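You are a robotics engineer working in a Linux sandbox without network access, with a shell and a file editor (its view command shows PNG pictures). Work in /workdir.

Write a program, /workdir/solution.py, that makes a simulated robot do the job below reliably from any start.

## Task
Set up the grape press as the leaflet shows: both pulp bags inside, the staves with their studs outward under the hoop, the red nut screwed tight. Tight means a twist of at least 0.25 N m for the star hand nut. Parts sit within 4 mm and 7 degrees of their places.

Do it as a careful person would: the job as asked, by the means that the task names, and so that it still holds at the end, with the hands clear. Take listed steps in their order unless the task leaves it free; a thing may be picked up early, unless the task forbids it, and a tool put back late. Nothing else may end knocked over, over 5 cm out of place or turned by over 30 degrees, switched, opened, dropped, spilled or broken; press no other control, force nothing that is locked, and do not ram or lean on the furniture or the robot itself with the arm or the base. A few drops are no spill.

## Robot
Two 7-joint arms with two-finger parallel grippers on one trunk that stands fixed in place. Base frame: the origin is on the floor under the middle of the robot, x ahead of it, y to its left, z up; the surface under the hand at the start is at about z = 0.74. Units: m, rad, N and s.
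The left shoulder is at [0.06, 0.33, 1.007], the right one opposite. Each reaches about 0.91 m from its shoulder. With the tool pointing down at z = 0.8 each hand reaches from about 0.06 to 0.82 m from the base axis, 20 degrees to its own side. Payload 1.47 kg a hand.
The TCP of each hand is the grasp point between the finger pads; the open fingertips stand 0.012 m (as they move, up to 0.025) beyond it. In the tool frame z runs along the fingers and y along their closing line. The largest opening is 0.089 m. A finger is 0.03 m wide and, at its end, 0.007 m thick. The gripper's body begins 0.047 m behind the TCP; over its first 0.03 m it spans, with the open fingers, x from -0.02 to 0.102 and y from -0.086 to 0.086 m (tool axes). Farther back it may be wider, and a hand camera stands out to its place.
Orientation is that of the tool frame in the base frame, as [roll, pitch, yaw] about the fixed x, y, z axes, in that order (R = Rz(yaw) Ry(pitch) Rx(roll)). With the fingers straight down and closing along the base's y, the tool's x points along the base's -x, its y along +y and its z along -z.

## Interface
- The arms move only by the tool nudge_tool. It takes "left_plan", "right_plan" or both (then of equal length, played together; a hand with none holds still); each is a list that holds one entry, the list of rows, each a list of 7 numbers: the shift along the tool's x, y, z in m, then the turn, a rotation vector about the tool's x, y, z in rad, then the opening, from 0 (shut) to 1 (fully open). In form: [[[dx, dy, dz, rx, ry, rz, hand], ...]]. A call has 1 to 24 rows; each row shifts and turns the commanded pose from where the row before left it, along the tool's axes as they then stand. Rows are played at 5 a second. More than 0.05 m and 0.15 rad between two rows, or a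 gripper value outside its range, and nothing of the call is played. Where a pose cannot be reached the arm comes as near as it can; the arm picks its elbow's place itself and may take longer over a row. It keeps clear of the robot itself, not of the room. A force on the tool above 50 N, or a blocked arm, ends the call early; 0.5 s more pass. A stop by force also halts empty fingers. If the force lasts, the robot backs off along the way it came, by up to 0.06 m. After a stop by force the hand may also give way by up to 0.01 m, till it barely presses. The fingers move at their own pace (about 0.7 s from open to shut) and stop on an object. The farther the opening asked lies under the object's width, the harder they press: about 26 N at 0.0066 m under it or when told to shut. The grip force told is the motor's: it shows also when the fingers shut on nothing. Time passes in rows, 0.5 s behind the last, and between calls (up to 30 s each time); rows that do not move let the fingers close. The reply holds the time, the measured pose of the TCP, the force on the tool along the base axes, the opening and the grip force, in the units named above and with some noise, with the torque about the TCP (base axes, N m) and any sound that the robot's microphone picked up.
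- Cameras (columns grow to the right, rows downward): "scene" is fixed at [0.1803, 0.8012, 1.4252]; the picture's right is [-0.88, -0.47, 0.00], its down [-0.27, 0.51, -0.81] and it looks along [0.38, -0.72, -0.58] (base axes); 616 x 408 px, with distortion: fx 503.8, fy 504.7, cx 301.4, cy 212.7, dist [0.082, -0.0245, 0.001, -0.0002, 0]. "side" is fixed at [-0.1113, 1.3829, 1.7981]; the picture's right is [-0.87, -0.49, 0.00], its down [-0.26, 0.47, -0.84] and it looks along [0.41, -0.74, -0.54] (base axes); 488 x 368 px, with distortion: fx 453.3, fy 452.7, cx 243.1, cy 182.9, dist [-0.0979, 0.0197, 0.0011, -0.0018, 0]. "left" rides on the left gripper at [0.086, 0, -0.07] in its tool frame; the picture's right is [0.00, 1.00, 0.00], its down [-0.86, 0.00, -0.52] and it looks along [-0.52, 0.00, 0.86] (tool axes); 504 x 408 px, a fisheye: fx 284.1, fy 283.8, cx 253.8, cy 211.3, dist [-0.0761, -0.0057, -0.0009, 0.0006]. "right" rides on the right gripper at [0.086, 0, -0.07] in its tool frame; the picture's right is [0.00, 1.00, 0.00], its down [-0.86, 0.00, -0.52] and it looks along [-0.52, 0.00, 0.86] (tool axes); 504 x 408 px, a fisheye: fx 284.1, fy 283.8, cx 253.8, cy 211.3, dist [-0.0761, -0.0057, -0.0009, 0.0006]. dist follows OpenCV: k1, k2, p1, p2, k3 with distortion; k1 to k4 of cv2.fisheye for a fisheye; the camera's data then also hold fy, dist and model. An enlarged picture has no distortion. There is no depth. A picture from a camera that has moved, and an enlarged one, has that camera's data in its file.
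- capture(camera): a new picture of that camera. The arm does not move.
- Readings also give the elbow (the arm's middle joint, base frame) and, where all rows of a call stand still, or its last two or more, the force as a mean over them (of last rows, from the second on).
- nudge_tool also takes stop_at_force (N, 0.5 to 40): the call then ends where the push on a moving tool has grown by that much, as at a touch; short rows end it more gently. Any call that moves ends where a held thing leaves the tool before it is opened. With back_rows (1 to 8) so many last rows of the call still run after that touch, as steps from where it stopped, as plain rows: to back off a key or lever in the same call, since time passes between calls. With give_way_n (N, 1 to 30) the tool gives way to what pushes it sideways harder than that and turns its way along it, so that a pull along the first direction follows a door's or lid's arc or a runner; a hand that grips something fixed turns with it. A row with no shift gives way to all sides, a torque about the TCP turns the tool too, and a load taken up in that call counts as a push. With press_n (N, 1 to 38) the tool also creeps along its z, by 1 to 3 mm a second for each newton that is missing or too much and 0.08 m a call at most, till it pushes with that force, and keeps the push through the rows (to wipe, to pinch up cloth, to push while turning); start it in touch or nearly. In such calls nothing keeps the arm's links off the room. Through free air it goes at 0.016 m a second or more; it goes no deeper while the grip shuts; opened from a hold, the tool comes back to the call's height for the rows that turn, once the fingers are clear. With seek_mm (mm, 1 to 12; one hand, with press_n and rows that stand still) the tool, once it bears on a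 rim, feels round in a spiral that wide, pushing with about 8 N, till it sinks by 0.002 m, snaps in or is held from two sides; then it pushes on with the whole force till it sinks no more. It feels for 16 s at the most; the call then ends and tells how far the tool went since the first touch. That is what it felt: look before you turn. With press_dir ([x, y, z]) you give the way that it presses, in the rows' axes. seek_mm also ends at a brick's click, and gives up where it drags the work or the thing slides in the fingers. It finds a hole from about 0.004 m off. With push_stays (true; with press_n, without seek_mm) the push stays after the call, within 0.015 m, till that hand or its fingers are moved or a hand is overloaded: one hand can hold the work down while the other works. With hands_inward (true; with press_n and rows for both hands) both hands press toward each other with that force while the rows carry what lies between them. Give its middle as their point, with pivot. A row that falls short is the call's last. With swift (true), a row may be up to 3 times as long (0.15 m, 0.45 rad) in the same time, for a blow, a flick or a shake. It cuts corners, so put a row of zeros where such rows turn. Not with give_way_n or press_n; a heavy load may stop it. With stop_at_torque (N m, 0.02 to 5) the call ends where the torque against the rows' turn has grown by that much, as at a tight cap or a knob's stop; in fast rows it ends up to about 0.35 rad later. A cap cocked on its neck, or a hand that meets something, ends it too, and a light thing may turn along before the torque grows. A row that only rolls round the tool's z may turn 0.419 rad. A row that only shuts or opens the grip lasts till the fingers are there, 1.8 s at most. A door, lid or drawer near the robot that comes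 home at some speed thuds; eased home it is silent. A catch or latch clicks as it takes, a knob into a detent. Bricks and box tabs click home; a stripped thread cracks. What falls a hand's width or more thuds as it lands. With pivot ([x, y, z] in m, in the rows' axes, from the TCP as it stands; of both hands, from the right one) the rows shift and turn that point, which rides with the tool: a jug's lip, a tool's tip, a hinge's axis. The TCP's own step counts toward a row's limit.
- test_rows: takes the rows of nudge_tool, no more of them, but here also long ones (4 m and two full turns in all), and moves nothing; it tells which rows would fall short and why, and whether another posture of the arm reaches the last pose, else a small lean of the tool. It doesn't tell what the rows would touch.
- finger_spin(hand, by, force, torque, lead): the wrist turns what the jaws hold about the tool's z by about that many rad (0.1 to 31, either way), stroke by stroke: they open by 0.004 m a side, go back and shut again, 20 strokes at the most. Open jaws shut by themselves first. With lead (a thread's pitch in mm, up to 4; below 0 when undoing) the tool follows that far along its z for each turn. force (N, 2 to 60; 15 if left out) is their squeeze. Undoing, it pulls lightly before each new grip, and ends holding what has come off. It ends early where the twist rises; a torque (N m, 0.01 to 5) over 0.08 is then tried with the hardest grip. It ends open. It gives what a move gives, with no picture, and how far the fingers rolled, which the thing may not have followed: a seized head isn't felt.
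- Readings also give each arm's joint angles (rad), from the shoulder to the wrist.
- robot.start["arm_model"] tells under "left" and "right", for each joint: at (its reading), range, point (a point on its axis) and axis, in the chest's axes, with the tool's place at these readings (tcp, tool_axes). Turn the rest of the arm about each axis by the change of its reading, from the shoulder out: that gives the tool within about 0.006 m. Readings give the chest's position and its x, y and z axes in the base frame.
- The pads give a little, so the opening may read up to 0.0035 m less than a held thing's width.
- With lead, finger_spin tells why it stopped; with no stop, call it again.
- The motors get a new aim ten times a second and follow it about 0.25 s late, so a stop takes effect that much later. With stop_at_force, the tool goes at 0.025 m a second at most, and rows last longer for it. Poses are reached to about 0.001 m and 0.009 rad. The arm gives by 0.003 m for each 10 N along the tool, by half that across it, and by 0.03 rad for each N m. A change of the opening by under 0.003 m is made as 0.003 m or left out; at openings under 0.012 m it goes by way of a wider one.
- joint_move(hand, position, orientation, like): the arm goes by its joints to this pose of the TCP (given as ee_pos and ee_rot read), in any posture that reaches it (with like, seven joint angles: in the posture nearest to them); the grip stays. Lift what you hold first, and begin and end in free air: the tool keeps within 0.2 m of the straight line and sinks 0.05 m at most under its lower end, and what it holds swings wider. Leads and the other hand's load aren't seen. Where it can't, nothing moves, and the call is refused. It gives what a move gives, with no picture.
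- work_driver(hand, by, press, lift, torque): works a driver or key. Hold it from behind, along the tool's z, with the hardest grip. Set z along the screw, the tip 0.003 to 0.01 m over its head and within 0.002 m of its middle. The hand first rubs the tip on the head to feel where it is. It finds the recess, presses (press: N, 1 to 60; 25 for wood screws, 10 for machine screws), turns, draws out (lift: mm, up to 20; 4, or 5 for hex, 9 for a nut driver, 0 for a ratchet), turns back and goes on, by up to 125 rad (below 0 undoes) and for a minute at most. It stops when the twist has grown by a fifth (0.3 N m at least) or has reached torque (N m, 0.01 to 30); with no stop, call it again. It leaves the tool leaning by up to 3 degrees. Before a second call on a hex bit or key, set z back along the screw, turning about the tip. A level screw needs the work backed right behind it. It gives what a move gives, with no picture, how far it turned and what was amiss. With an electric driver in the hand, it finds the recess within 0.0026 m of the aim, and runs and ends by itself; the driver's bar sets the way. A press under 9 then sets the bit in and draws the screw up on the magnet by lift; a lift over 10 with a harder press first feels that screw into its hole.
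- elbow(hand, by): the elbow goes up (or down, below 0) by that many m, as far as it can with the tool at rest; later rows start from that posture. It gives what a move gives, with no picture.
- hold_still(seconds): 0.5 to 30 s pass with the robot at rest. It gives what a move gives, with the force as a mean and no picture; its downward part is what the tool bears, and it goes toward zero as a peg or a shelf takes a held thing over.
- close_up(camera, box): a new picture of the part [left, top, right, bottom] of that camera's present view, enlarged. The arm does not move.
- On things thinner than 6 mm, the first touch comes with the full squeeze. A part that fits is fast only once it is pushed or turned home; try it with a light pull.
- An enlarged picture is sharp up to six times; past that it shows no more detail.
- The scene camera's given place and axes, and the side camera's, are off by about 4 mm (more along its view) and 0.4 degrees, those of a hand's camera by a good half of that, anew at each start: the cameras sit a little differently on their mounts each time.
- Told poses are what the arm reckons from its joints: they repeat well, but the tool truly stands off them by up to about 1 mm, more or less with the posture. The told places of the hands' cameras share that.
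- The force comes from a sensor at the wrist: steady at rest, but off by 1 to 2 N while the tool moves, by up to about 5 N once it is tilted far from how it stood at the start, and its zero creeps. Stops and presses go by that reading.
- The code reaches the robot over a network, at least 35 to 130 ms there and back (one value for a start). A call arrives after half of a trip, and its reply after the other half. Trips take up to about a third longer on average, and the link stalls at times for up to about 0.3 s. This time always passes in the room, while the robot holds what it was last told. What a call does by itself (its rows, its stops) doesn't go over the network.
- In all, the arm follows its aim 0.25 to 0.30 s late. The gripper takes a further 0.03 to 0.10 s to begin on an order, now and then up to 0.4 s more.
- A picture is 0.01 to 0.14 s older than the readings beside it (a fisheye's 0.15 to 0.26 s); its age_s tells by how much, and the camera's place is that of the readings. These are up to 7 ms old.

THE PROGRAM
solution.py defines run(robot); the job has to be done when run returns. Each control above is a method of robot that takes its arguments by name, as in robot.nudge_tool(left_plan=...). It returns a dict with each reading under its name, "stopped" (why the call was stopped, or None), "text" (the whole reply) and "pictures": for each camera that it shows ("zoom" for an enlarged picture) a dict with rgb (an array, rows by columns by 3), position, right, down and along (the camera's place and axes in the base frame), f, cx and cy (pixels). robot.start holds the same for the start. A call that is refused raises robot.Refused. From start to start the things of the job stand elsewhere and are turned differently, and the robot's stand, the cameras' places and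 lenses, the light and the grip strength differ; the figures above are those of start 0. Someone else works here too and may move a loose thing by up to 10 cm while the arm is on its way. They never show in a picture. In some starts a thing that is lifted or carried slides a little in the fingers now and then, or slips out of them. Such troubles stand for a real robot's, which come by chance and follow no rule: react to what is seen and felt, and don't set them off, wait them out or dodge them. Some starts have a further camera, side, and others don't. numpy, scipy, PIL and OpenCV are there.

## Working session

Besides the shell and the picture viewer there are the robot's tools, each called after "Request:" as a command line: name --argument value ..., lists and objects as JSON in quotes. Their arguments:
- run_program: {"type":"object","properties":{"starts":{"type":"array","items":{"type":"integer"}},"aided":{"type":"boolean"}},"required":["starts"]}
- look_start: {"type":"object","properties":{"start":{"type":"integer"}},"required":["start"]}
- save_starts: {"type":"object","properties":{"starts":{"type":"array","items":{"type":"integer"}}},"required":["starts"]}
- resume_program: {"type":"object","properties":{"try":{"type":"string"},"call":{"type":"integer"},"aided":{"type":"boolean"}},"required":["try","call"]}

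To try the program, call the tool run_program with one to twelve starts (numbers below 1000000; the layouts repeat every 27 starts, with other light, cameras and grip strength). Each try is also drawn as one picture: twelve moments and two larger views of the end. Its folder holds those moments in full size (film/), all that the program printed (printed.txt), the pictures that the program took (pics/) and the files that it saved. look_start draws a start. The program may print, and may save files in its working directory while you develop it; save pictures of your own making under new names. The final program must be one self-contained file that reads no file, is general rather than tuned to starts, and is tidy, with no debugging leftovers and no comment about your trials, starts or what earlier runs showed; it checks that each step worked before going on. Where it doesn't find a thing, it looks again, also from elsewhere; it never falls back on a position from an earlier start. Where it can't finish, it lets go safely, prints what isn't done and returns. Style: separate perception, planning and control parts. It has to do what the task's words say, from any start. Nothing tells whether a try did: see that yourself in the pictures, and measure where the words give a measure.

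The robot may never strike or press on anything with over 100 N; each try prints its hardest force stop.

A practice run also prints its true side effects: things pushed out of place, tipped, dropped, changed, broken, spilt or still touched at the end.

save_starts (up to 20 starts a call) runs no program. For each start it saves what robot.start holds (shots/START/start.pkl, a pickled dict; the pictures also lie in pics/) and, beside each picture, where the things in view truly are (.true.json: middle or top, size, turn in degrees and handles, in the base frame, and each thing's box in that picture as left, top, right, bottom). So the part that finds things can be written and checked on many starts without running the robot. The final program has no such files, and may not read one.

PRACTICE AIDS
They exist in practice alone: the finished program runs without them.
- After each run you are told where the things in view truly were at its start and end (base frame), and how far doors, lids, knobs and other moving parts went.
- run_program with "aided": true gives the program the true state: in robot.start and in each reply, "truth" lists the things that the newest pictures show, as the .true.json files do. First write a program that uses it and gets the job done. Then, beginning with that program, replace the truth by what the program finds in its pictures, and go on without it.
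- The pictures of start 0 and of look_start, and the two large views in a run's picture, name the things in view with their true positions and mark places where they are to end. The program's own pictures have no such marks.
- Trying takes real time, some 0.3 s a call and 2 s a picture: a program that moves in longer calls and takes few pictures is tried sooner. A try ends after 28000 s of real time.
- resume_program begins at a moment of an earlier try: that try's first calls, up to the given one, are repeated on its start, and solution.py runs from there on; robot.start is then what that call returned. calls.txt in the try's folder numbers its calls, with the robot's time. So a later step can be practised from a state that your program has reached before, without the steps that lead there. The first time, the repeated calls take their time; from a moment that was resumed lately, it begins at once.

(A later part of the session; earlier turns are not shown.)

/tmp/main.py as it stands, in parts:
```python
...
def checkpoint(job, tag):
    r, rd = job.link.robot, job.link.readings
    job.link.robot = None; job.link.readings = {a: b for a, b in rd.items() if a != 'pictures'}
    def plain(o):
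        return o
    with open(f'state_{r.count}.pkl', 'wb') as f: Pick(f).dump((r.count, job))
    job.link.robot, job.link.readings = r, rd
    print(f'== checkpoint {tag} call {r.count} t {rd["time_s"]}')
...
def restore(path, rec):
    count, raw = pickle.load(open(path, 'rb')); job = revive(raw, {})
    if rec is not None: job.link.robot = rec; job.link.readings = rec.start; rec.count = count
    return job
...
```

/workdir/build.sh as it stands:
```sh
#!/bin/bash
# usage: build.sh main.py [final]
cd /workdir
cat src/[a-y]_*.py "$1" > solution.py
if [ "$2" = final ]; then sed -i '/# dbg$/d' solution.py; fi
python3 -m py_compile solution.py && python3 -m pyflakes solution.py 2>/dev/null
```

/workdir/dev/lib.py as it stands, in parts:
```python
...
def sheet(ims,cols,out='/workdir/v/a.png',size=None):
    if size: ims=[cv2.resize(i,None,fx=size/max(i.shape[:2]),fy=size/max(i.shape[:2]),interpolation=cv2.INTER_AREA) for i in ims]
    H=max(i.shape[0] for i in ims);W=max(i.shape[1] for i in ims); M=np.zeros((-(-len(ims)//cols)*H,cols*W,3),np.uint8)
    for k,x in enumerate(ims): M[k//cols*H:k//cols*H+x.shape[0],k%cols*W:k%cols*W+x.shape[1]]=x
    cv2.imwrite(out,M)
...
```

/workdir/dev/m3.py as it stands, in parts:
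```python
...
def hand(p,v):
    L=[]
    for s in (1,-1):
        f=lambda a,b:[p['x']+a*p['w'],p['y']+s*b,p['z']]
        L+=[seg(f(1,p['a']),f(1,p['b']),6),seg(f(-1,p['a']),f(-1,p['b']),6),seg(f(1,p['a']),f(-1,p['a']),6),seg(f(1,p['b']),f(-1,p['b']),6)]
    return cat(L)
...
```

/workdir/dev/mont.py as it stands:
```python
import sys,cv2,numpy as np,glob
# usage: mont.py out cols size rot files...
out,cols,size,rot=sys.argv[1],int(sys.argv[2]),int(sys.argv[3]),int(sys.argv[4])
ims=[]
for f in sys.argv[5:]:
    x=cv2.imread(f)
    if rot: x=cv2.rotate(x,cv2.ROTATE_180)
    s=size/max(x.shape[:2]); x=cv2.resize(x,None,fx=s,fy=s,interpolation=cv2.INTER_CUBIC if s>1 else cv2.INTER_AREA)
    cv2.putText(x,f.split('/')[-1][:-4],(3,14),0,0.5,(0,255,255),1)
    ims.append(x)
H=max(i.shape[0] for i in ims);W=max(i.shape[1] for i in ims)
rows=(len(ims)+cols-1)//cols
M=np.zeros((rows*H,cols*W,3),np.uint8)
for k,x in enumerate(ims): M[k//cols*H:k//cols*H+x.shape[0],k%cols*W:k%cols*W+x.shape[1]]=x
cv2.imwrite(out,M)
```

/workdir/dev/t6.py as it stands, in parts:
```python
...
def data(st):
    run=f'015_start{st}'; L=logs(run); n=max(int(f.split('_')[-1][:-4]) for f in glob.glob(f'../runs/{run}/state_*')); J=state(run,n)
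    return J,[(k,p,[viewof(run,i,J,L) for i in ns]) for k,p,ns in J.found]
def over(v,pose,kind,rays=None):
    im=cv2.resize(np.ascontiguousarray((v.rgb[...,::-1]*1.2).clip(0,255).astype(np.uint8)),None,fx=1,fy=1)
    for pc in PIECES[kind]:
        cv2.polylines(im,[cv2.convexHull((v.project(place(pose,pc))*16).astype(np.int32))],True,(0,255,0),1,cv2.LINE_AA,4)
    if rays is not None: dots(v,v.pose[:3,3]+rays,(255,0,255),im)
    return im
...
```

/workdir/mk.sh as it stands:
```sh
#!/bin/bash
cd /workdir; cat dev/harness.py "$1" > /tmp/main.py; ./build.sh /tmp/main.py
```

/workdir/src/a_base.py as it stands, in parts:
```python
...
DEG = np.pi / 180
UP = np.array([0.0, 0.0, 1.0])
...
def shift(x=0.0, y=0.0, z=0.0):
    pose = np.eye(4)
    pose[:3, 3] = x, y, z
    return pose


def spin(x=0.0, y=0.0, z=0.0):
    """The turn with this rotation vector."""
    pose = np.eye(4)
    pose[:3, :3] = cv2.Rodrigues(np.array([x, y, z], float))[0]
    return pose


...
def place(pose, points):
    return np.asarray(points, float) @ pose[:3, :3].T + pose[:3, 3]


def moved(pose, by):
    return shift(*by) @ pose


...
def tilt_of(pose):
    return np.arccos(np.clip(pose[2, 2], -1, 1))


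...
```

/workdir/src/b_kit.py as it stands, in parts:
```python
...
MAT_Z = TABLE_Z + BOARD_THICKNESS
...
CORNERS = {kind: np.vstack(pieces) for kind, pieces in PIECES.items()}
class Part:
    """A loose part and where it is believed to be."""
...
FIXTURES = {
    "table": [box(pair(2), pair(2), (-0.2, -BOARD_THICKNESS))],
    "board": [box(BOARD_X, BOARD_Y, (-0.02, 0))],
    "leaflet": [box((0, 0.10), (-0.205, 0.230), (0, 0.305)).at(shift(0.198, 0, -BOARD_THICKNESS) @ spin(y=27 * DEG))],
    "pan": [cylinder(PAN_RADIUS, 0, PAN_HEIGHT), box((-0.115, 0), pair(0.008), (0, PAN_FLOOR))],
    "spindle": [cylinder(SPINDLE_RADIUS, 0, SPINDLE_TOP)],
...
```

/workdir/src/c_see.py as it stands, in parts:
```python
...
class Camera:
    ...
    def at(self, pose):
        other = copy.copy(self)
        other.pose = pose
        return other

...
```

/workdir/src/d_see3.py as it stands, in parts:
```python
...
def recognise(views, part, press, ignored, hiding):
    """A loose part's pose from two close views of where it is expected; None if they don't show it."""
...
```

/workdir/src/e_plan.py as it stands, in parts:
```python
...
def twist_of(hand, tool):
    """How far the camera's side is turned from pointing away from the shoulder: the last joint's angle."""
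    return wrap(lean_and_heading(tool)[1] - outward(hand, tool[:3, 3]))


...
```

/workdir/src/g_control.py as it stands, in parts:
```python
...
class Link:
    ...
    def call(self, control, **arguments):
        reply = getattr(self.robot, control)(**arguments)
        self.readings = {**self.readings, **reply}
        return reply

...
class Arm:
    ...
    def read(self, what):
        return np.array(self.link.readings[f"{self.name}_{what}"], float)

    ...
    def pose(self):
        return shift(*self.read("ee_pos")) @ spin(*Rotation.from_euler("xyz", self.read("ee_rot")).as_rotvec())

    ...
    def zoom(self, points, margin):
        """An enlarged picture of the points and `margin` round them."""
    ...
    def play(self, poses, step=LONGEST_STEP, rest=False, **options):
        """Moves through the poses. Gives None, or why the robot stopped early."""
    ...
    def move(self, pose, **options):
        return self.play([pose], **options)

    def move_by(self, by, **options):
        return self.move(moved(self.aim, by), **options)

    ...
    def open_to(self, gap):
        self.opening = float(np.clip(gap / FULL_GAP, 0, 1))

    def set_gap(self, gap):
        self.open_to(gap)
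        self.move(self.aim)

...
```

Request:
resume_program --try "018_start70" --call 352

```text
start 70: the program ran to its end; ended at 634 s after 9 calls; force stops 0; side effects: must nut is still touched; picture: runs/020_start70/film.png
truly, at the start (base frame, m): grape press pan middle [0.645, 0.13, 0.831], turned -90.0 degrees; grape pulp bag middle [0.819, 0.51, 0.779], turned -111.0 degrees; grape pulp bag middle [0.765, 0.296, 0.779], turned 169.0 degrees; press stave middle [0.576, 0.45, 0.799], turned -90.0 degrees; press stave middle [0.576, 0.395, 0.799], turned -90.0 degrees; press stave middle [0.576, 0.34, 0.799], turned -90.0 degrees; press stave middle [0.576, 0.285, 0.799], turned -90.0 degrees; press stave middle [0.631, 0.45, 0.799], turned -90.0 degrees; press stave middle [0.631, 0.395, 0.799], turned -90.0 degrees; press stave middle [0.631, 0.34, 0.799], turned -90.0 degrees; press stave middle [0.631, 0.285, 0.799], turned -90.0 degrees; press stave middle [0.686, 0.45, 0.799], turned -90.0 degrees; press stave middle [0.686, 0.395, 0.799], turned -90.0 degrees; press stave middle [0.686, 0.34, 0.799], turned -90.0 degrees; press stave middle [0.686, 0.285, 0.799], turned -90.0 degrees; press hoop middle [0.62, -0.11, 0.778], turned -90.0 degrees
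truly, at the end (base frame, m): grape press pan middle [0.645, 0.13, 0.831], turned -90.0 degrees; grape pulp bag middle [0.684, 0.13, 0.805], turned -89.0 degrees; grape pulp bag middle [0.626, 0.13, 0.805], turned 90.0 degrees; press stave middle [0.711, 0.098, 0.825], turned 60.0 degrees; press stave middle [0.718, 0.131, 0.825], turned 90.0 degrees; press stave middle [0.71, 0.162, 0.825], turned 120.0 degrees; press stave middle [0.687, 0.185, 0.825], turned 150.0 degrees; press stave middle [0.622, 0.185, 0.825], turned -150.0 degrees; press stave middle [0.655, 0.194, 0.825], turned 180.0 degrees; press stave middle [0.656, 0.066, 0.825], turned 0.0 degrees; press stave middle [0.686, 0.075, 0.825], turned 30.0 degrees; press stave middle [0.623, 0.075, 0.825], turned -30.0 degrees; press stave middle [0.6, 0.098, 0.825], turned -60.0 degrees; press stave middle [0.591, 0.13, 0.825], turned -89.0 degrees; press stave middle [0.599, 0.161, 0.825], turned -120.0 degrees; press hoop middle [0.654, 0.13, 0.862], turned -90.0 degrees
start 613.6 [655.  129.8 936.3] tw 4 j [0.068 0.367 0.187] F [ 0.9 -0.2 -0.8] M [ 0.03  0.19 -0.01] gap 0.0407
fwd 615.6 [654.9 129.9 936.2] tw -19 j [ 0.026  0.429 -0.192] F [ 0.9 -0.6 -3.3] M [0.01 0.14 0.  ] gap 0.0407
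fwd 617.6 [654.9 129.9 936. ] tw -42 j [-0.017  0.49  -0.567] F [ 0.5 -0.2 -3.9] M [0.02 0.13 0.  ] gap 0.0407
back 619.5 [654.9 129.9 936.2] tw -19 j [ 0.031  0.419 -0.195] F [ 0.5 -0.3 -3.8] M [-0.01  0.14  0.  ] gap 0.0407
back 621.5 [654.9 129.8 936.3] tw 4 j [0.082 0.346 0.178] F [ 0.5  0.  -1.4] M [0.   0.17 0.01] gap 0.0407
back 623.7 [655.1 130.2 936.4] tw 50 j [0.182 0.202 0.932] F [ 0.5 -0.3 -0.9] M [0.01 0.18 0.01] gap 0.0407
back 625.9 [654.9 130.1 936.4] tw 95 j [0.281 0.061 1.686] F [ 0.6 -0.5 -0.8] M [0.04 0.19 0.01] gap 0.0407
fwd 629.3 [654.9 129.9 935.9] tw 4 j [0.075 0.353 0.182] F [ 0.9 -0.2 -3.6] M [-0.01  0.16 -0.04] gap 0.0407
fwd 632.7 [654.9 129.7 935.3] tw -88 j [-0.089  0.604 -1.333] F [ 0.8 -0.1 -3.9] M [-0.03  0.18 -0.03] gap 0.0407
pull 634.0 [654.9 129.7 935.3] tw -88 j [-0.087  0.604 -1.333] F [ 0.5 -0.1 -5.1] M [-0.01  0.19 -0.04] gap 0.0407
real 209 {'nudge_tool': 209}
```

```bash
cd /workdir
cat > dev/m_d.py <<'E'
def main(robot):
    job = restore('/workdir/runs/018_start70/state_352.pkl', robot); robot.count = 360
    arm = job.arms['left']; arm.aim = arm.aim @ spin(z=1.6); nut = arm.held
    def show(tag): print(tag, round(job.link.readings['time_s'], 1), round(time.time() - t0), (arm.pose[:3, 3] * 1000).round(1), 'aim z', round(arm.aim[2, 3] * 1000, 1), 'tw', round(twist_of('left', arm.pose) / DEG, 1), 'F', arm.force, 'M', arm.read('moment'), 'gap', arm.gap)
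    def roll(angle, per, lead=0, **k):
        n = int(abs(angle) / per) + 1; row = spin(z=angle / n) @ shift(z=lead * angle / n / 2 / np.pi)
        return arm.play([arm.aim @ np.linalg.matrix_power(row, i + 1) for i in range(n)], **k)
    t0 = time.time(); show('start')
    for stroke in range(7):
        z = arm.pose[2, 3]
        arm.held = None; arm.set_gap(0.075); show('open')
        arm.aim = moved(arm.aim, (z - arm.aim[2, 3]) * UP)
        roll(-np.pi, 0.14); arm.set_gap(0); show('shut')
        stop = roll(np.pi, 0.14, 0.004, stop_at_torque=0.12); show('fwd')
        if stop: break
    checkpoint(job, 'seated')
    for _ in range(14):
        roll(0.04, 0.05, 0.004, rest=True); show('step')
        if abs(arm.read('moment')[2]) > 0.5: break
    arm.set_gap(0.075); show('open'); arm.move_by(0.06 * UP, rest=True); arm.zoom(place(job.press, CORNERS['pan']), 0.0)
E
./mk.sh dev/m_d.py
```

```text
(no output)
```

Request:
resume_program --try "020_start70" --call 360

```text
start 70: the program ran to its end; ended at 748 s after 45 calls; force stops 0; side effects: none; picture: runs/021_start70/film.png
truly, at the start (base frame, m): grape press pan middle [0.645, 0.13, 0.831], turned -90.0 degrees; grape pulp bag middle [0.819, 0.51, 0.779], turned -111.0 degrees; grape pulp bag middle [0.765, 0.296, 0.779], turned 169.0 degrees; press stave middle [0.576, 0.45, 0.799], turned -90.0 degrees; press stave middle [0.576, 0.395, 0.799], turned -90.0 degrees; press stave middle [0.576, 0.34, 0.799], turned -90.0 degrees; press stave middle [0.576, 0.285, 0.799], turned -90.0 degrees; press stave middle [0.631, 0.45, 0.799], turned -90.0 degrees; press stave middle [0.631, 0.395, 0.799], turned -90.0 degrees; press stave middle [0.631, 0.34, 0.799], turned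 -90.0 degrees; press stave middle [0.631, 0.285, 0.799], turned -90.0 degrees; press stave middle [0.686, 0.45, 0.799], turned -90.0 degrees; press stave middle [0.686, 0.395, 0.799], turned -90.0 degrees; press stave middle [0.686, 0.34, 0.799], turned -90.0 degrees; press stave middle [0.686, 0.285, 0.799], turned -90.0 degrees; press hoop middle [0.62, -0.11, 0.778], turned -90.0 degrees
truly, at the end (base frame, m): grape press pan middle [0.645, 0.13, 0.831], turned -90.0 degrees; grape pulp bag middle [0.684, 0.13, 0.805], turned -89.0 degrees; grape pulp bag middle [0.626, 0.13, 0.805], turned 90.0 degrees; press stave middle [0.711, 0.098, 0.825], turned 60.0 degrees; press stave middle [0.718, 0.131, 0.825], turned 90.0 degrees; press stave middle [0.71, 0.162, 0.825], turned 120.0 degrees; press stave middle [0.687, 0.185, 0.825], turned 150.0 degrees; press stave middle [0.622, 0.185, 0.825], turned -150.0 degrees; press stave middle [0.655, 0.194, 0.825], turned 180.0 degrees; press stave middle [0.655, 0.066, 0.825], turned 0.0 degrees; press stave middle [0.686, 0.075, 0.825], turned 30.0 degrees; press stave middle [0.623, 0.075, 0.825], turned -30.0 degrees; press stave middle [0.6, 0.098, 0.825], turned -60.0 degrees; press stave middle [0.591, 0.13, 0.825], turned -89.0 degrees; press stave middle [0.599, 0.161, 0.825], turned -120.0 degrees; press hoop middle [0.654, 0.13, 0.862], turned -90.0 degrees
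 696.2 328 [654.9 129.7 927.1] aim z 928.8 tw 92.4 F [ 1.  -0.2 -1. ] M [0.   0.16 0.03] gap 0.0407
fwd 701.4 380 [654.8 129.8 926.1] aim z 926.8 tw -88.0 F [ 1.5 -0.1  1.7] M [0.03 0.17 0.05] gap 0.0407
open 702.6 386 [654.6 129.8 925. ] aim z 926.8 tw -88.0 F [ 0.9 -0.2 -0.9] M [0.   0.16 0.01] gap 0.0752
shut 709.5 407 [654.7 129.6 924.9] aim z 926.1 tw 92.2 F [ 1.   0.  -0.7] M [-0.03  0.18  0.03] gap 0.0407
fwd 715.1 460 [654.7 129.9 924. ] aim z 924.1 tw -88.1 F [1.2 0.  2.4] M [-0.01  0.2   0.05] gap 0.0403
open 716.3 464 [654.7 130.  922.4] aim z 924.1 tw -88.1 F [ 1.1 -0.2 -0.8] M [0.01 0.19 0.  ] gap 0.0752
shut 723.2 485 [655.  129.9 922.6] aim z 924.0 tw 92.3 F [ 1.1 -0.3 -0.7] M [0.02 0.18 0.03] gap 0.0403
fwd 728.4 533 [654.9 129.9 921.7] aim z 922.0 tw -87.8 F [ 2.5 -0.5  3.3] M [0.18 0.41 0.04] gap 0.0403
== checkpoint seated call 388 t 728.4
step 729.5 542 [654.9 129.9 921.7] aim z 922.0 tw -90.2 F [ 3.4 -0.6  1.9] M [0.22 0.49 0.04] gap 0.0403
step 730.7 549 [654.9 129.9 921.7] aim z 921.9 tw -92.4 F [ 4.2 -1.1  1.3] M [0.25 0.55 0.04] gap 0.0403
step 731.9 558 [654.9 129.9 921.7] aim z 921.9 tw -94.5 F [ 2.1 -0.1  2.4] M [-0.14  0.39  0.05] gap 0.0403
step 733.1 566 [654.9 129.9 921.7] aim z 921.9 tw -97.0 F [ 1.5 -0.3  2.5] M [0.04 0.2  0.05] gap 0.0403
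step 734.3 574 [654.9 129.9 921.7] aim z 921.9 tw -99.4 F [ 1.6 -0.3  2.3] M [0.05 0.22 0.04] gap 0.0403
step 735.5 583 [654.9 129.9 921.6] aim z 921.8 tw -101.5 F [ 2.5 -0.2  2.7] M [0.24 0.46 0.04] gap 0.0403
step 736.7 591 [654.9 129.9 921.6] aim z 921.8 tw -103.8 F [ 4.1 -1.1  1.8] M [0.29 0.54 0.05] gap 0.0403
step 737.8 600 [654.9 129.9 921.6] aim z 921.8 tw -106.5 F [ 3.6 -1.   2. ] M [0.28 0.52 0.05] gap 0.0403
step 739.0 609 [654.9 129.9 921.6] aim z 921.8 tw -108.3 F [ 2.4 -0.3  2.7] M [0.2  0.48 0.05] gap 0.0403
step 740.2 618 [654.9 129.9 921.6] aim z 921.7 tw -110.9 F [1.4 0.  2.1] M [0.02 0.22 0.05] gap 0.0403
step 741.4 627 [654.9 129.9 921.6] aim z 921.7 tw -112.9 F [ 3.3 -1.   1.7] M [0.16 0.3  0.  ] gap 0.0403
step 742.6 636 [654.9 129.9 921.6] aim z 921.7 tw -115.1 F [ 1.4 -0.1  2.1] M [0.06 0.2  0.04] gap 0.0403
step 743.8 645 [654.9 129.9 921.6] aim z 921.7 tw -117.6 F [ 1.4 -0.2  2.2] M [0.05 0.21 0.05] gap 0.0403
step 745.0 654 [654.8 129.9 921.6] aim z 921.6 tw -119.8 F [ 2.8 -0.7  2.5] M [0.23 0.52 0.05] gap 0.0403
open 746.1 658 [654.7 129.8 920.4] aim z 921.6 tw -119.8 F [ 1.  -0.1 -0.7] M [0.01 0.17 0.01] gap 0.0748
real 661 {'nudge_tool': 660, 'close_up': 1}
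```

```bash
cd /workdir && head -16 runs/021_start70/printed.txt; python3 dev/mont.py v/a.png 2 640 0 $(ls runs/021_start70/pics/*zoom.png | tail -1) $(ls runs/021_start70/film/* | tail -1)
```

```text
start 632.7 0 [655.  129.9 935.4] aim z 936.3 tw -87.9 F [ 0.8 -0.1 -3.9] M [-0.03  0.18 -0.03] gap 0.0407
open 633.9 5 [654.4 129.9 936.7] aim z 936.3 tw -87.9 F [ 0.9 -0.1 -0.9] M [-0.01  0.16  0.  ] gap 0.0752
shut 640.8 24 [654.9 129.8 936.5] aim z 935.4 tw 92.4 F [ 0.9 -0.2 -0.6] M [-0.01  0.16  0.01] gap 0.0407
fwd 646.0 65 [655.1 129.9 935.6] aim z 933.4 tw -88.0 F [ 1.5 -0.3  1.8] M [0.01 0.17 0.04] gap 0.0407
open 647.2 70 [654.8 129.8 934.1] aim z 933.4 tw -88.0 F [ 0.7 -0.2 -0.7] M [-0.01  0.13  0.  ] gap 0.0752
shut 654.1 88 [655.  129.8 933.8] aim z 935.6 tw 92.4 F [ 0.8  0.  -0.7] M [-0.01  0.15  0.02] gap 0.0407
fwd 659.6 136 [654.9 129.9 932.6] aim z 933.6 tw -88.1 F [ 2.7 -1.1  1.7] M [0.18 0.39 0.05] gap 0.0407
open 660.6 139 [654.7 129.8 931.7] aim z 933.6 tw -88.1 F [ 0.7 -0.3 -0.8] M [0.01 0.13 0.  ] gap 0.0752
shut 667.5 160 [654.7 129.6 931.5] aim z 932.6 tw 92.3 F [ 0.7 -0.2 -0.8] M [0.02 0.15 0.02] gap 0.0407
fwd 673.9 218 [655.  129.6 930.4] aim z 930.6 tw -88.1 F [ 1.  -0.2  1.7] M [0.06 0.15 0.03] gap 0.0407
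open 675.1 223 [655.  130.2 929.5] aim z 930.6 tw -87.8 F [ 0.9 -0.4 -0.8] M [0.03 0.17 0.01] gap 0.0752
shut 682.0 245 [654.9 129.9 929.5] aim z 930.4 tw 92.4 F [ 0.9 -0.1 -0.8] M [-0.02  0.14  0.02] gap 0.0407
fwd 687.6 298 [654.8 129.8 928.8] aim z 928.4 tw -88.1 F [0.4 0.5 3.5] M [0.03 0.21 0.04] gap 0.0407
open 689.2 305 [654.8 129.8 928.8] aim z 928.4 tw -88.2 F [ 0.9 -0.2 -0.7] M [0.01 0.15 0.  ] gap 0.0752
shut 696.2 328 [654.9 129.7 927.1] aim z 928.8 tw 92.4 F [ 1.  -0.2 -1. ] M [0.   0.16 0.03] gap 0.0407
fwd 701.4 380 [654.8 129.8 926.1] aim z 926.8 tw -88.0 F [ 1.5 -0.1  1.7] M [0.03 0.17 0.05] gap 0.0407
```

View /workdir/v/a.png

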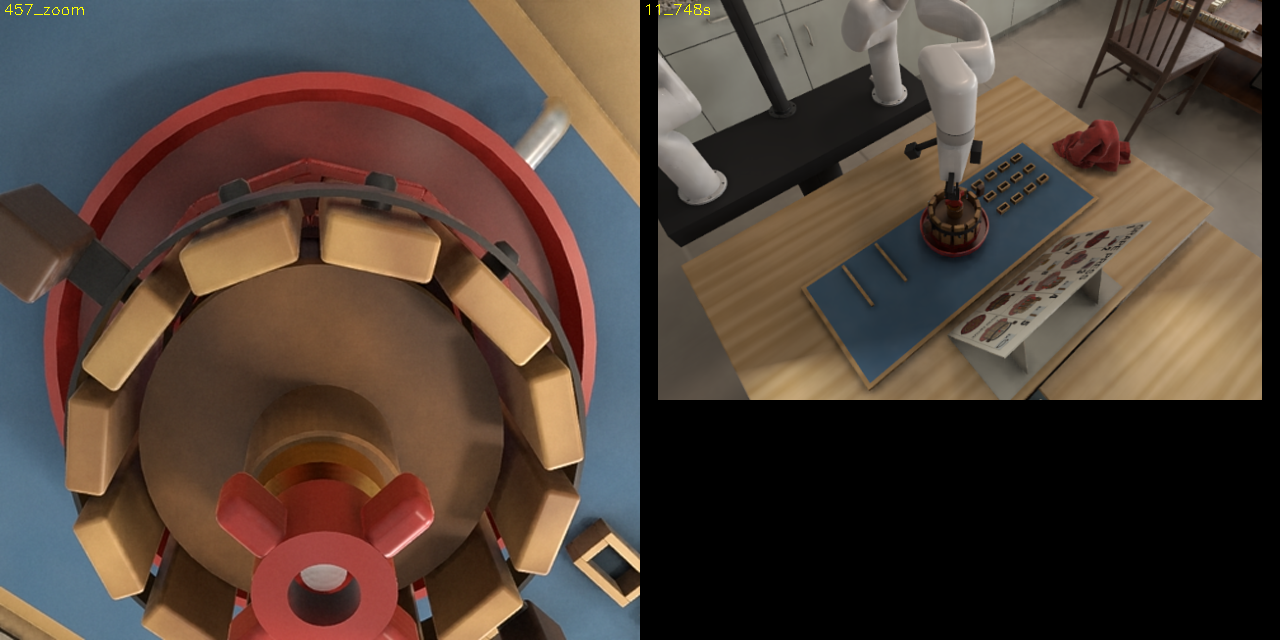

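```bash
cd /workdir
cat > dev/m_d.py <<'E'
def main(robot):
    job = restore('/workdir/runs/018_start70/state_352.pkl', robot)
    arm = job.arms['left']; nut = arm.held; t0 = time.time()
    def show(tag): print(tag, round(job.link.readings['time_s'], 1), round(time.time() - t0), (arm.pose[:3, 3] * 1000).round(1), 'tw', round(twist_of('left', arm.pose) / DEG, 1), 'j', arm.read('joint angles')[[0, 2, 6]], 'F', arm.force, 'M', arm.read('moment'), 'gap', arm.gap)
    for k in range(3):
        r = job.link.call('finger_spin', hand='left', by=(6.28, 12.56, 25)[k], force=15, torque=0.33, lead=2); print([l for l in r['text'].split('\n') if not l.startswith(('left', 'right', 'chest', 'time'))], [a for a in r if not a.startswith(('left_', 'right_'))]); show('spin')
        job.link.at_rest = False; arm.zoom(arm.pose[None, :3, 3], 0.04)
E
./mk.sh dev/m_d.py
```

```text
(no output)
```

Request:
resume_program --try "018_start70" --call 352

```text
start 70: the program ran to its end; ended at 751 s after 9 calls; force stops 0; side effects: none; picture: runs/022_start70/film.png
truly, at the start (base frame, m): grape press pan middle [0.645, 0.13, 0.831], turned -90.0 degrees; grape pulp bag middle [0.819, 0.51, 0.779], turned -111.0 degrees; grape pulp bag middle [0.765, 0.296, 0.779], turned 169.0 degrees; press stave middle [0.576, 0.45, 0.799], turned -90.0 degrees; press stave middle [0.576, 0.395, 0.799], turned -90.0 degrees; press stave middle [0.576, 0.34, 0.799], turned -90.0 degrees; press stave middle [0.576, 0.285, 0.799], turned -90.0 degrees; press stave middle [0.631, 0.45, 0.799], turned -90.0 degrees; press stave middle [0.631, 0.395, 0.799], turned -90.0 degrees; press stave middle [0.631, 0.34, 0.799], turned -90.0 degrees; press stave middle [0.631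, 0.285, 0.799], turned -90.0 degrees; press stave middle [0.686, 0.45, 0.799], turned -90.0 degrees; press stave middle [0.686, 0.395, 0.799], turned -90.0 degrees; press stave middle [0.686, 0.34, 0.799], turned -90.0 degrees; press stave middle [0.686, 0.285, 0.799], turned -90.0 degrees; press hoop middle [0.62, -0.11, 0.778], turned -90.0 degrees
truly, at the end (base frame, m): grape press pan middle [0.645, 0.13, 0.831], turned -90.0 degrees; grape pulp bag middle [0.684, 0.13, 0.805], turned -89.0 degrees; grape pulp bag middle [0.626, 0.13, 0.805], turned 90.0 degrees; press stave middle [0.711, 0.098, 0.825], turned 60.0 degrees; press stave middle [0.718, 0.131, 0.825], turned 90.0 degrees; press stave middle [0.71, 0.162, 0.825], turned 120.0 degrees; press stave middle [0.687, 0.185, 0.825], turned 150.0 degrees; press stave middle [0.622, 0.185, 0.825], turned -150.0 degrees; press stave middle [0.655, 0.194, 0.825], turned 180.0 degrees; press stave middle [0.656, 0.066, 0.825], turned 0.0 degrees; press stave middle [0.686, 0.075, 0.825], turned 30.0 degrees; press stave middle [0.623, 0.075, 0.825], turned -30.0 degrees; press stave middle [0.6, 0.098, 0.825], turned -60.0 degrees; press stave middle [0.591, 0.13, 0.825], turned -89.0 degrees; press stave middle [0.599, 0.161, 0.825], turned -120.0 degrees; press hoop middle [0.654, 0.13, 0.862], turned -90.0 degrees
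['fingers rolled: 6.283', 'strokes: 3'] ['stopped', 'text', 'time_s', 'chest position', 'chest axes', 'fingers rolled', 'strokes', 'pictures']
spin 633.0 148 [654.9 129.9 934.6] tw -176.1 j [-0.178  0.756 -2.819] F [ 1.   0.  -0.8] M [-0.03  0.18  0.  ] gap 0.0615
['fingers rolled: 12.566', 'strokes: 5'] ['stopped', 'text', 'time_s', 'chest position', 'chest axes', 'fingers rolled', 'strokes', 'pictures']
spin 684.6 409 [655.  129.5 931.7] tw -175.8 j [-0.103  0.642 -2.841] F [ 0.7 -0.2 -0.8] M [0.01 0.13 0.  ] gap 0.0615
['fingers rolled: 15.708', 'strokes: 6'] ['stopped', 'text', 'time_s', 'chest position', 'chest axes', 'fingers rolled', 'strokes', 'pictures']
spin 749.6 666 [654.2 130.4 928. ] tw -176.7 j [-0.089  0.609 -2.868] F [ 1.1  0.  -0.7] M [-0.01  0.19  0.01] gap 0.0611
real 669 {'finger_spin': 660, 'hold_still': 6, 'close_up': 3}
```

```bash
cd /workdir && python3 dev/mont.py v/a.png 3 400 0 $(ls runs/022_start70/pics/*zoom.png | tail -3); tail -4 runs/022_start70/calls.txt; cat > dev/m_d.py <<'E'
def main(robot):
    job = restore('/workdir/runs/018_start70/state_352.pkl', robot); robot.count = 361
    arm = job.arms['left']; nut = arm.held; t0 = time.time()
    def show(tag): print(tag, round(job.link.readings['time_s'], 1), round(time.time() - t0), (arm.pose[:3, 3] * 1000).round(1), 'tw', round(twist_of('left', arm.pose) / DEG, 1), 'j', arm.read('joint angles')[[0, 2, 6]], 'F', arm.force, 'M', arm.read('moment'), 'gap', arm.gap)
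    for k in range(3):
        r = job.link.call('finger_spin', hand='left', by=25, force=15, torque=0.33, lead=2); print([l for l in r['text'].split('\n') if not l.startswith(('left', 'right', 'chest', 'time'))], {a: r[a] for a in r if not a.startswith(('left_', 'right_', 'text', 'chest', 'pic'))}); show('spin')
        job.link.at_rest = False; arm.zoom(arm.pose[None, :3, 3], 0.04)
        if r['stopped'] or r['strokes'] < 5: break
    arm.aim = arm.pose; arm.held = None; arm.open_to(0.075); arm.move_by(0.06 * UP, rest=True); arm.zoom(place(job.press, CORNERS['pan']), 0.0)
E
./mk.sh dev/m_d.py
```

```text
358 685.7 s close_up
359 749.6 s finger_spin
360 750.7 s hold_still
361 750.7 s close_up
```

View /workdir/v/a.png

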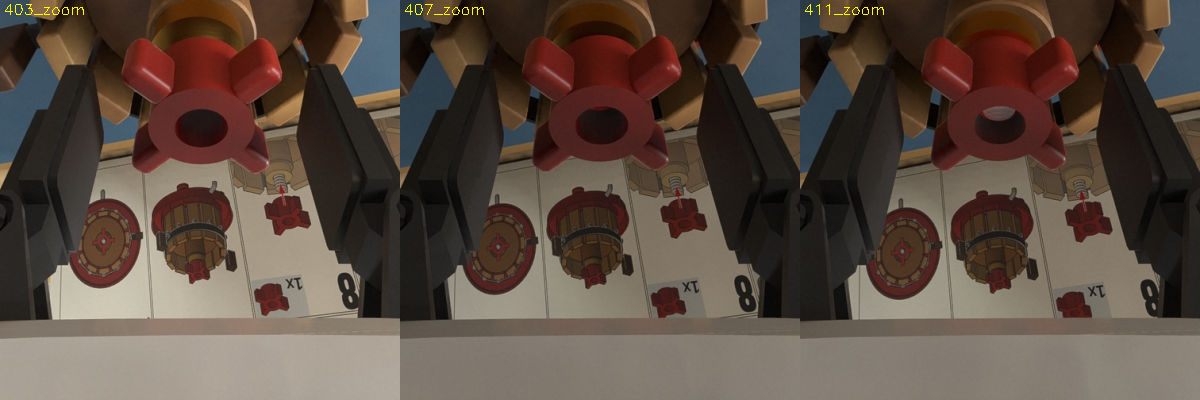

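Request:
resume_program --try "022_start70" --call 361

```text
start 70: the program ran to its end; ended at 787 s after 5 calls; force stops 0; side effects: none; picture: runs/023_start70/film.png
truly, at the start (base frame, m): grape press pan middle [0.645, 0.13, 0.831], turned -90.0 degrees; grape pulp bag middle [0.819, 0.51, 0.779], turned -111.0 degrees; grape pulp bag middle [0.765, 0.296, 0.779], turned 169.0 degrees; press stave middle [0.576, 0.45, 0.799], turned -90.0 degrees; press stave middle [0.576, 0.395, 0.799], turned -90.0 degrees; press stave middle [0.576, 0.34, 0.799], turned -90.0 degrees; press stave middle [0.576, 0.285, 0.799], turned -90.0 degrees; press stave middle [0.631, 0.45, 0.799], turned -90.0 degrees; press stave middle [0.631, 0.395, 0.799], turned -90.0 degrees; press stave middle [0.631, 0.34, 0.799], turned -90.0 degrees; press stave middle [0.631, 0.285, 0.799], turned -90.0 degrees; press stave middle [0.686, 0.45, 0.799], turned -90.0 degrees; press stave middle [0.686, 0.395, 0.799], turned -90.0 degrees; press stave middle [0.686, 0.34, 0.799], turned -90.0 degrees; press stave middle [0.686, 0.285, 0.799], turned -90.0 degrees; press hoop middle [0.62, -0.11, 0.778], turned -90.0 degrees
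truly, at the end (base frame, m): grape press pan middle [0.645, 0.13, 0.831], turned -90.0 degrees; grape pulp bag middle [0.684, 0.13, 0.805], turned -89.0 degrees; grape pulp bag middle [0.626, 0.13, 0.805], turned 90.0 degrees; press stave middle [0.711, 0.098, 0.825], turned 60.0 degrees; press stave middle [0.718, 0.131, 0.825], turned 90.0 degrees; press stave middle [0.71, 0.162, 0.825], turned 120.0 degrees; press stave middle [0.687, 0.185, 0.825], turned 150.0 degrees; press stave middle [0.622, 0.185, 0.825], turned -150.0 degrees; press stave middle [0.655, 0.194, 0.825], turned 180.0 degrees; press stave middle [0.656, 0.066, 0.825], turned 0.0 degrees; press stave middle [0.686, 0.075, 0.825], turned 30.0 degrees; press stave middle [0.623, 0.075, 0.825], turned -30.0 degrees; press stave middle [0.6, 0.098, 0.825], turned -60.0 degrees; press stave middle [0.591, 0.13, 0.825], turned -89.0 degrees; press stave middle [0.599, 0.161, 0.825], turned -120.0 degrees; press hoop middle [0.654, 0.13, 0.862], turned -90.0 degrees
['fingers rolled: 3.176', 'strokes: 4', 'stopped: the twist at the wrist rose to the torque asked for'] {'stopped': 'the twist at the wrist rose to the torque asked for', 'time_s': 784.2, 'fingers rolled': 3.176, 'strokes': 4}
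spin 784.2 173 [655.1 129.5 927.8] tw -14.3 j [ 0.243  0.124 -0.199] F [ 1.2  0.1 -0.4] M [-0.04  0.2   0.01] gap 0.0611
real 179 {'finger_spin': 173, 'hold_still': 2, 'close_up': 2, 'nudge_tool': 3}
```

```bash
cd /workdir
cat runs/023_start70/calls.txt | tail -6; cat > dev/m_d.py <<'E'
def main(robot):
    job = restore('/workdir/runs/018_start70/state_352.pkl', robot); robot.count = 362
    arm = job.arms['left']; nut = arm.held; t0 = time.time(); arm.aim = arm.pose; arm.held = None
    def show(tag): print(tag, round(job.link.readings['time_s'], 1), (arm.pose[:3, 3] * 1000).round(1), 'tw', round(twist_of('left', arm.pose) / DEG, 1), 'F', arm.force, 'M', arm.read('moment'), arm.read('mean moment') if 'left_mean moment' in job.link.readings else '', 'gap', arm.gap)
    show('start'); arm.open_to(0); arm.move(arm.aim, rest=True); show('shut')
    for k in range(14):
        arm.move(arm.aim @ spin(z=0.02)); show('step')
    arm.set_gap(0.07); show('open')
E
./mk.sh dev/m_d.py
```

```text
361 750.7 s close_up
362 784.2 s finger_spin
363 785.3 s hold_still
364 785.3 s close_up
365 786.7 s nudge_tool
366 786.8 s close_up
```

Request:
resume_program --try "023_start70" --call 362

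```text
start 70: the program ran to its end; ended at 798 s after 16 calls; force stops 0; side effects: none; picture: runs/024_start70/film.png
truly, at the start (base frame, m): grape press pan middle [0.645, 0.13, 0.831], turned -90.0 degrees; grape pulp bag middle [0.819, 0.51, 0.779], turned -111.0 degrees; grape pulp bag middle [0.765, 0.296, 0.779], turned 169.0 degrees; press stave middle [0.576, 0.45, 0.799], turned -90.0 degrees; press stave middle [0.576, 0.395, 0.799], turned -90.0 degrees; press stave middle [0.576, 0.34, 0.799], turned -90.0 degrees; press stave middle [0.576, 0.285, 0.799], turned -90.0 degrees; press stave middle [0.631, 0.45, 0.799], turned -90.0 degrees; press stave middle [0.631, 0.395, 0.799], turned -90.0 degrees; press stave middle [0.631, 0.34, 0.799], turned -90.0 degrees; press stave middle [0.631, 0.285, 0.799], turned -90.0 degrees; press stave middle [0.686, 0.45, 0.799], turned -90.0 degrees; press stave middle [0.686, 0.395, 0.799], turned -90.0 degrees; press stave middle [0.686, 0.34, 0.799], turned -90.0 degrees; press stave middle [0.686, 0.285, 0.799], turned -90.0 degrees; press hoop middle [0.62, -0.11, 0.778], turned -90.0 degrees
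truly, at the end (base frame, m): grape press pan middle [0.645, 0.13, 0.831], turned -90.0 degrees; grape pulp bag middle [0.626, 0.13, 0.805], turned 89.0 degrees; press stave middle [0.711, 0.098, 0.825], turned 60.0 degrees; press stave middle [0.718, 0.13, 0.825], turned 90.0 degrees; press stave middle [0.711, 0.162, 0.825], turned 120.0 degrees; press stave middle [0.687, 0.185, 0.825], turned 150.0 degrees; press stave middle [0.622, 0.185, 0.825], turned -150.0 degrees; press stave middle [0.655, 0.194, 0.825], turned 180.0 degrees; press stave middle [0.655, 0.066, 0.825], turned 0.0 degrees; press stave middle [0.686, 0.075, 0.825], turned 30.0 degrees; press stave middle [0.623, 0.075, 0.825], turned -30.0 degrees; press stave middle [0.6, 0.098, 0.825], turned -60.0 degrees; press stave middle [0.591, 0.131, 0.825], turned -90.0 degrees; press stave middle [0.599, 0.161, 0.825], turned -120.0 degrees; press hoop middle [0.654, 0.13, 0.862], turned -90.0 degrees; pressing disc middle [0.656, 0.131, 0.856], turned -90.0 degrees
start 784.2 [655.1 129.6 927.7] tw -14.3 F [ 1.2  0.1 -0.4] M [-0.04  0.2   0.01]  gap 0.0611
shut 785.8 [655.1 129.6 927.9] tw -14.4 F [0.5 0.6 0.6] M [-0.1   0.38  0.08]  gap 0.0407
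step 786.6 [655.1 129.6 928. ] tw -14.5 F [-0.3  0.2  0.5] M [-0.06  0.16  0.49]  gap 0.0407
step 787.4 [655.1 129.6 928. ] tw -15.1 F [ 0.5 -0.6 -0.5] M [-0.16 -0.33  0.9 ]  gap 0.0407
step 788.1 [655.1 129.6 928. ] tw -16.1 F [ 0.4 -0.2  0.9] M [0.02 0.59 0.83]  gap 0.0407
step 788.9 [655.1 129.6 928. ] tw -17.5 F [ 1.3 -1.1 -0.4] M [-0.11 -0.17  1.09]  gap 0.0412
step 789.7 [655.2 129.6 928. ] tw -18.2 F [-1.6 -0.3  0.1] M [-0.11 -0.29  1.08]  gap 0.0412
step 790.5 [655.2 129.6 928. ] tw -19.3 F [ 0.3 -1.1 -0.3] M [-0.08 -0.42  1.24]  gap 0.0412
step 791.3 [655.2 129.7 928. ] tw -20.2 F [ 0.8 -0.4  0.7] M [-0.08  0.7   1.19]  gap 0.0412
step 792.1 [655.1 129.7 928. ] tw -21.3 F [ 0.9 -0.3  0.7] M [-0.11  0.76  1.29]  gap 0.0412
   RESYNC [-0.  -0.  -0.3] [-0.     0.004 -0.04 ] [ 0.223  0.593  0.15   1.333 -0.098  1.232 -0.333]
step 792.9 [655.1 129.6 928. ] tw -22.3 F [ 1.  -0.2  1. ] M [-0.24  0.91  1.4 ]  gap 0.0412
step 793.7 [655.2 129.6 928. ] tw -23.3 F [-2.  -0.2  0.5] M [-0.06 -0.29  1.49]  gap 0.0412
step 794.5 [655.2 129.6 928. ] tw -24.2 F [-0.9 -0.4  0.5] M [-0.02  0.02  1.52]  gap 0.0412
step 795.3 [655.2 129.7 928. ] tw -25.4 F [ 1.7 -1.7 -0.6] M [-0.1  -0.23  1.74]  gap 0.0412
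step 796.0 [655.1 129.6 928. ] tw -26.3 F [ 1.6 -0.7  0.3] M [-0.26  0.95  1.75]  gap 0.0412
step 796.8 [655.1 129.7 928. ] tw -27.3 F [-2.4 -0.9 -0.2] M [-0.02 -0.53  1.85]  gap 0.0412
   RESYNC [-0.1 -0.1  0.2] [ 0.002 -0.006  0.047] [ 0.209  0.6    0.173  1.326 -0.119  1.241 -0.469]
open 798.0 [655.1 129.7 927.8] tw -30.7 F [ 0.9  0.  -0.4] M [-0.02  0.16  0.  ]  gap 0.0695
real 113 {'nudge_tool': 113}
```

```bash
cd /workdir
cd dev && python3 - <<'E'
from t8 import *
ims=[]; ims2=[]
for st in (54,59,67):
    J,D=data(st); ign=[s.at(J.press) for s in FIXTURES['leaflet']]
    for k,p,V in D:
        if k!='bag': continue
        part=Part(k,shift(*p[:2],MAT_Z)); pose=recognise(V,part,J.press,ign,[])
        if tilt_of(pose)>0.7:
            print(st,pose[:3].round(2).tolist()); ims+=[over(v,pose,k) for v in V]; ims.append(np.ascontiguousarray(J.wide[0].rgb[...,::-1].clip(0,255).astype(np.uint8)))
sheet(ims,3,size=480)
E
```

```text
   recognise bag [0.7327 0.1454 0.7526] yaw -0.1 tilt 0.0 mis 0.22
   recognise bag [0.6049 0.3937 0.7582] yaw -60.5 tilt 79.0 mis 0.81
54 [[0.1, 0.98, -0.18, 0.6], [-0.17, 0.2, 0.96, 0.39], [0.98, -0.06, 0.19, 0.76]]
   recognise bag [0.783  0.0957 0.753 ] yaw -0.1 tilt 0.0 mis 0.25
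   recognise bag [0.7782 0.3544 0.7555] yaw 161.1 tilt 85.6 mis 1.35
59 [[-0.21, -0.98, -0.01, 0.78], [0.07, -0.03, 1.0, 0.35], [-0.98, 0.21, 0.08, 0.76]]
   recognise bag [0.791  0.0656 0.7514] yaw 85.4 tilt 0.0 mis 0.27
   recognise bag [0.9245 0.2868 0.7602] yaw 76.4 tilt 89.6 mis 0.42
67 [[0.01, 0.1, -0.99, 0.92], [0.05, 0.99, 0.1, 0.29], [1.0, -0.06, 0.01, 0.76]]
```

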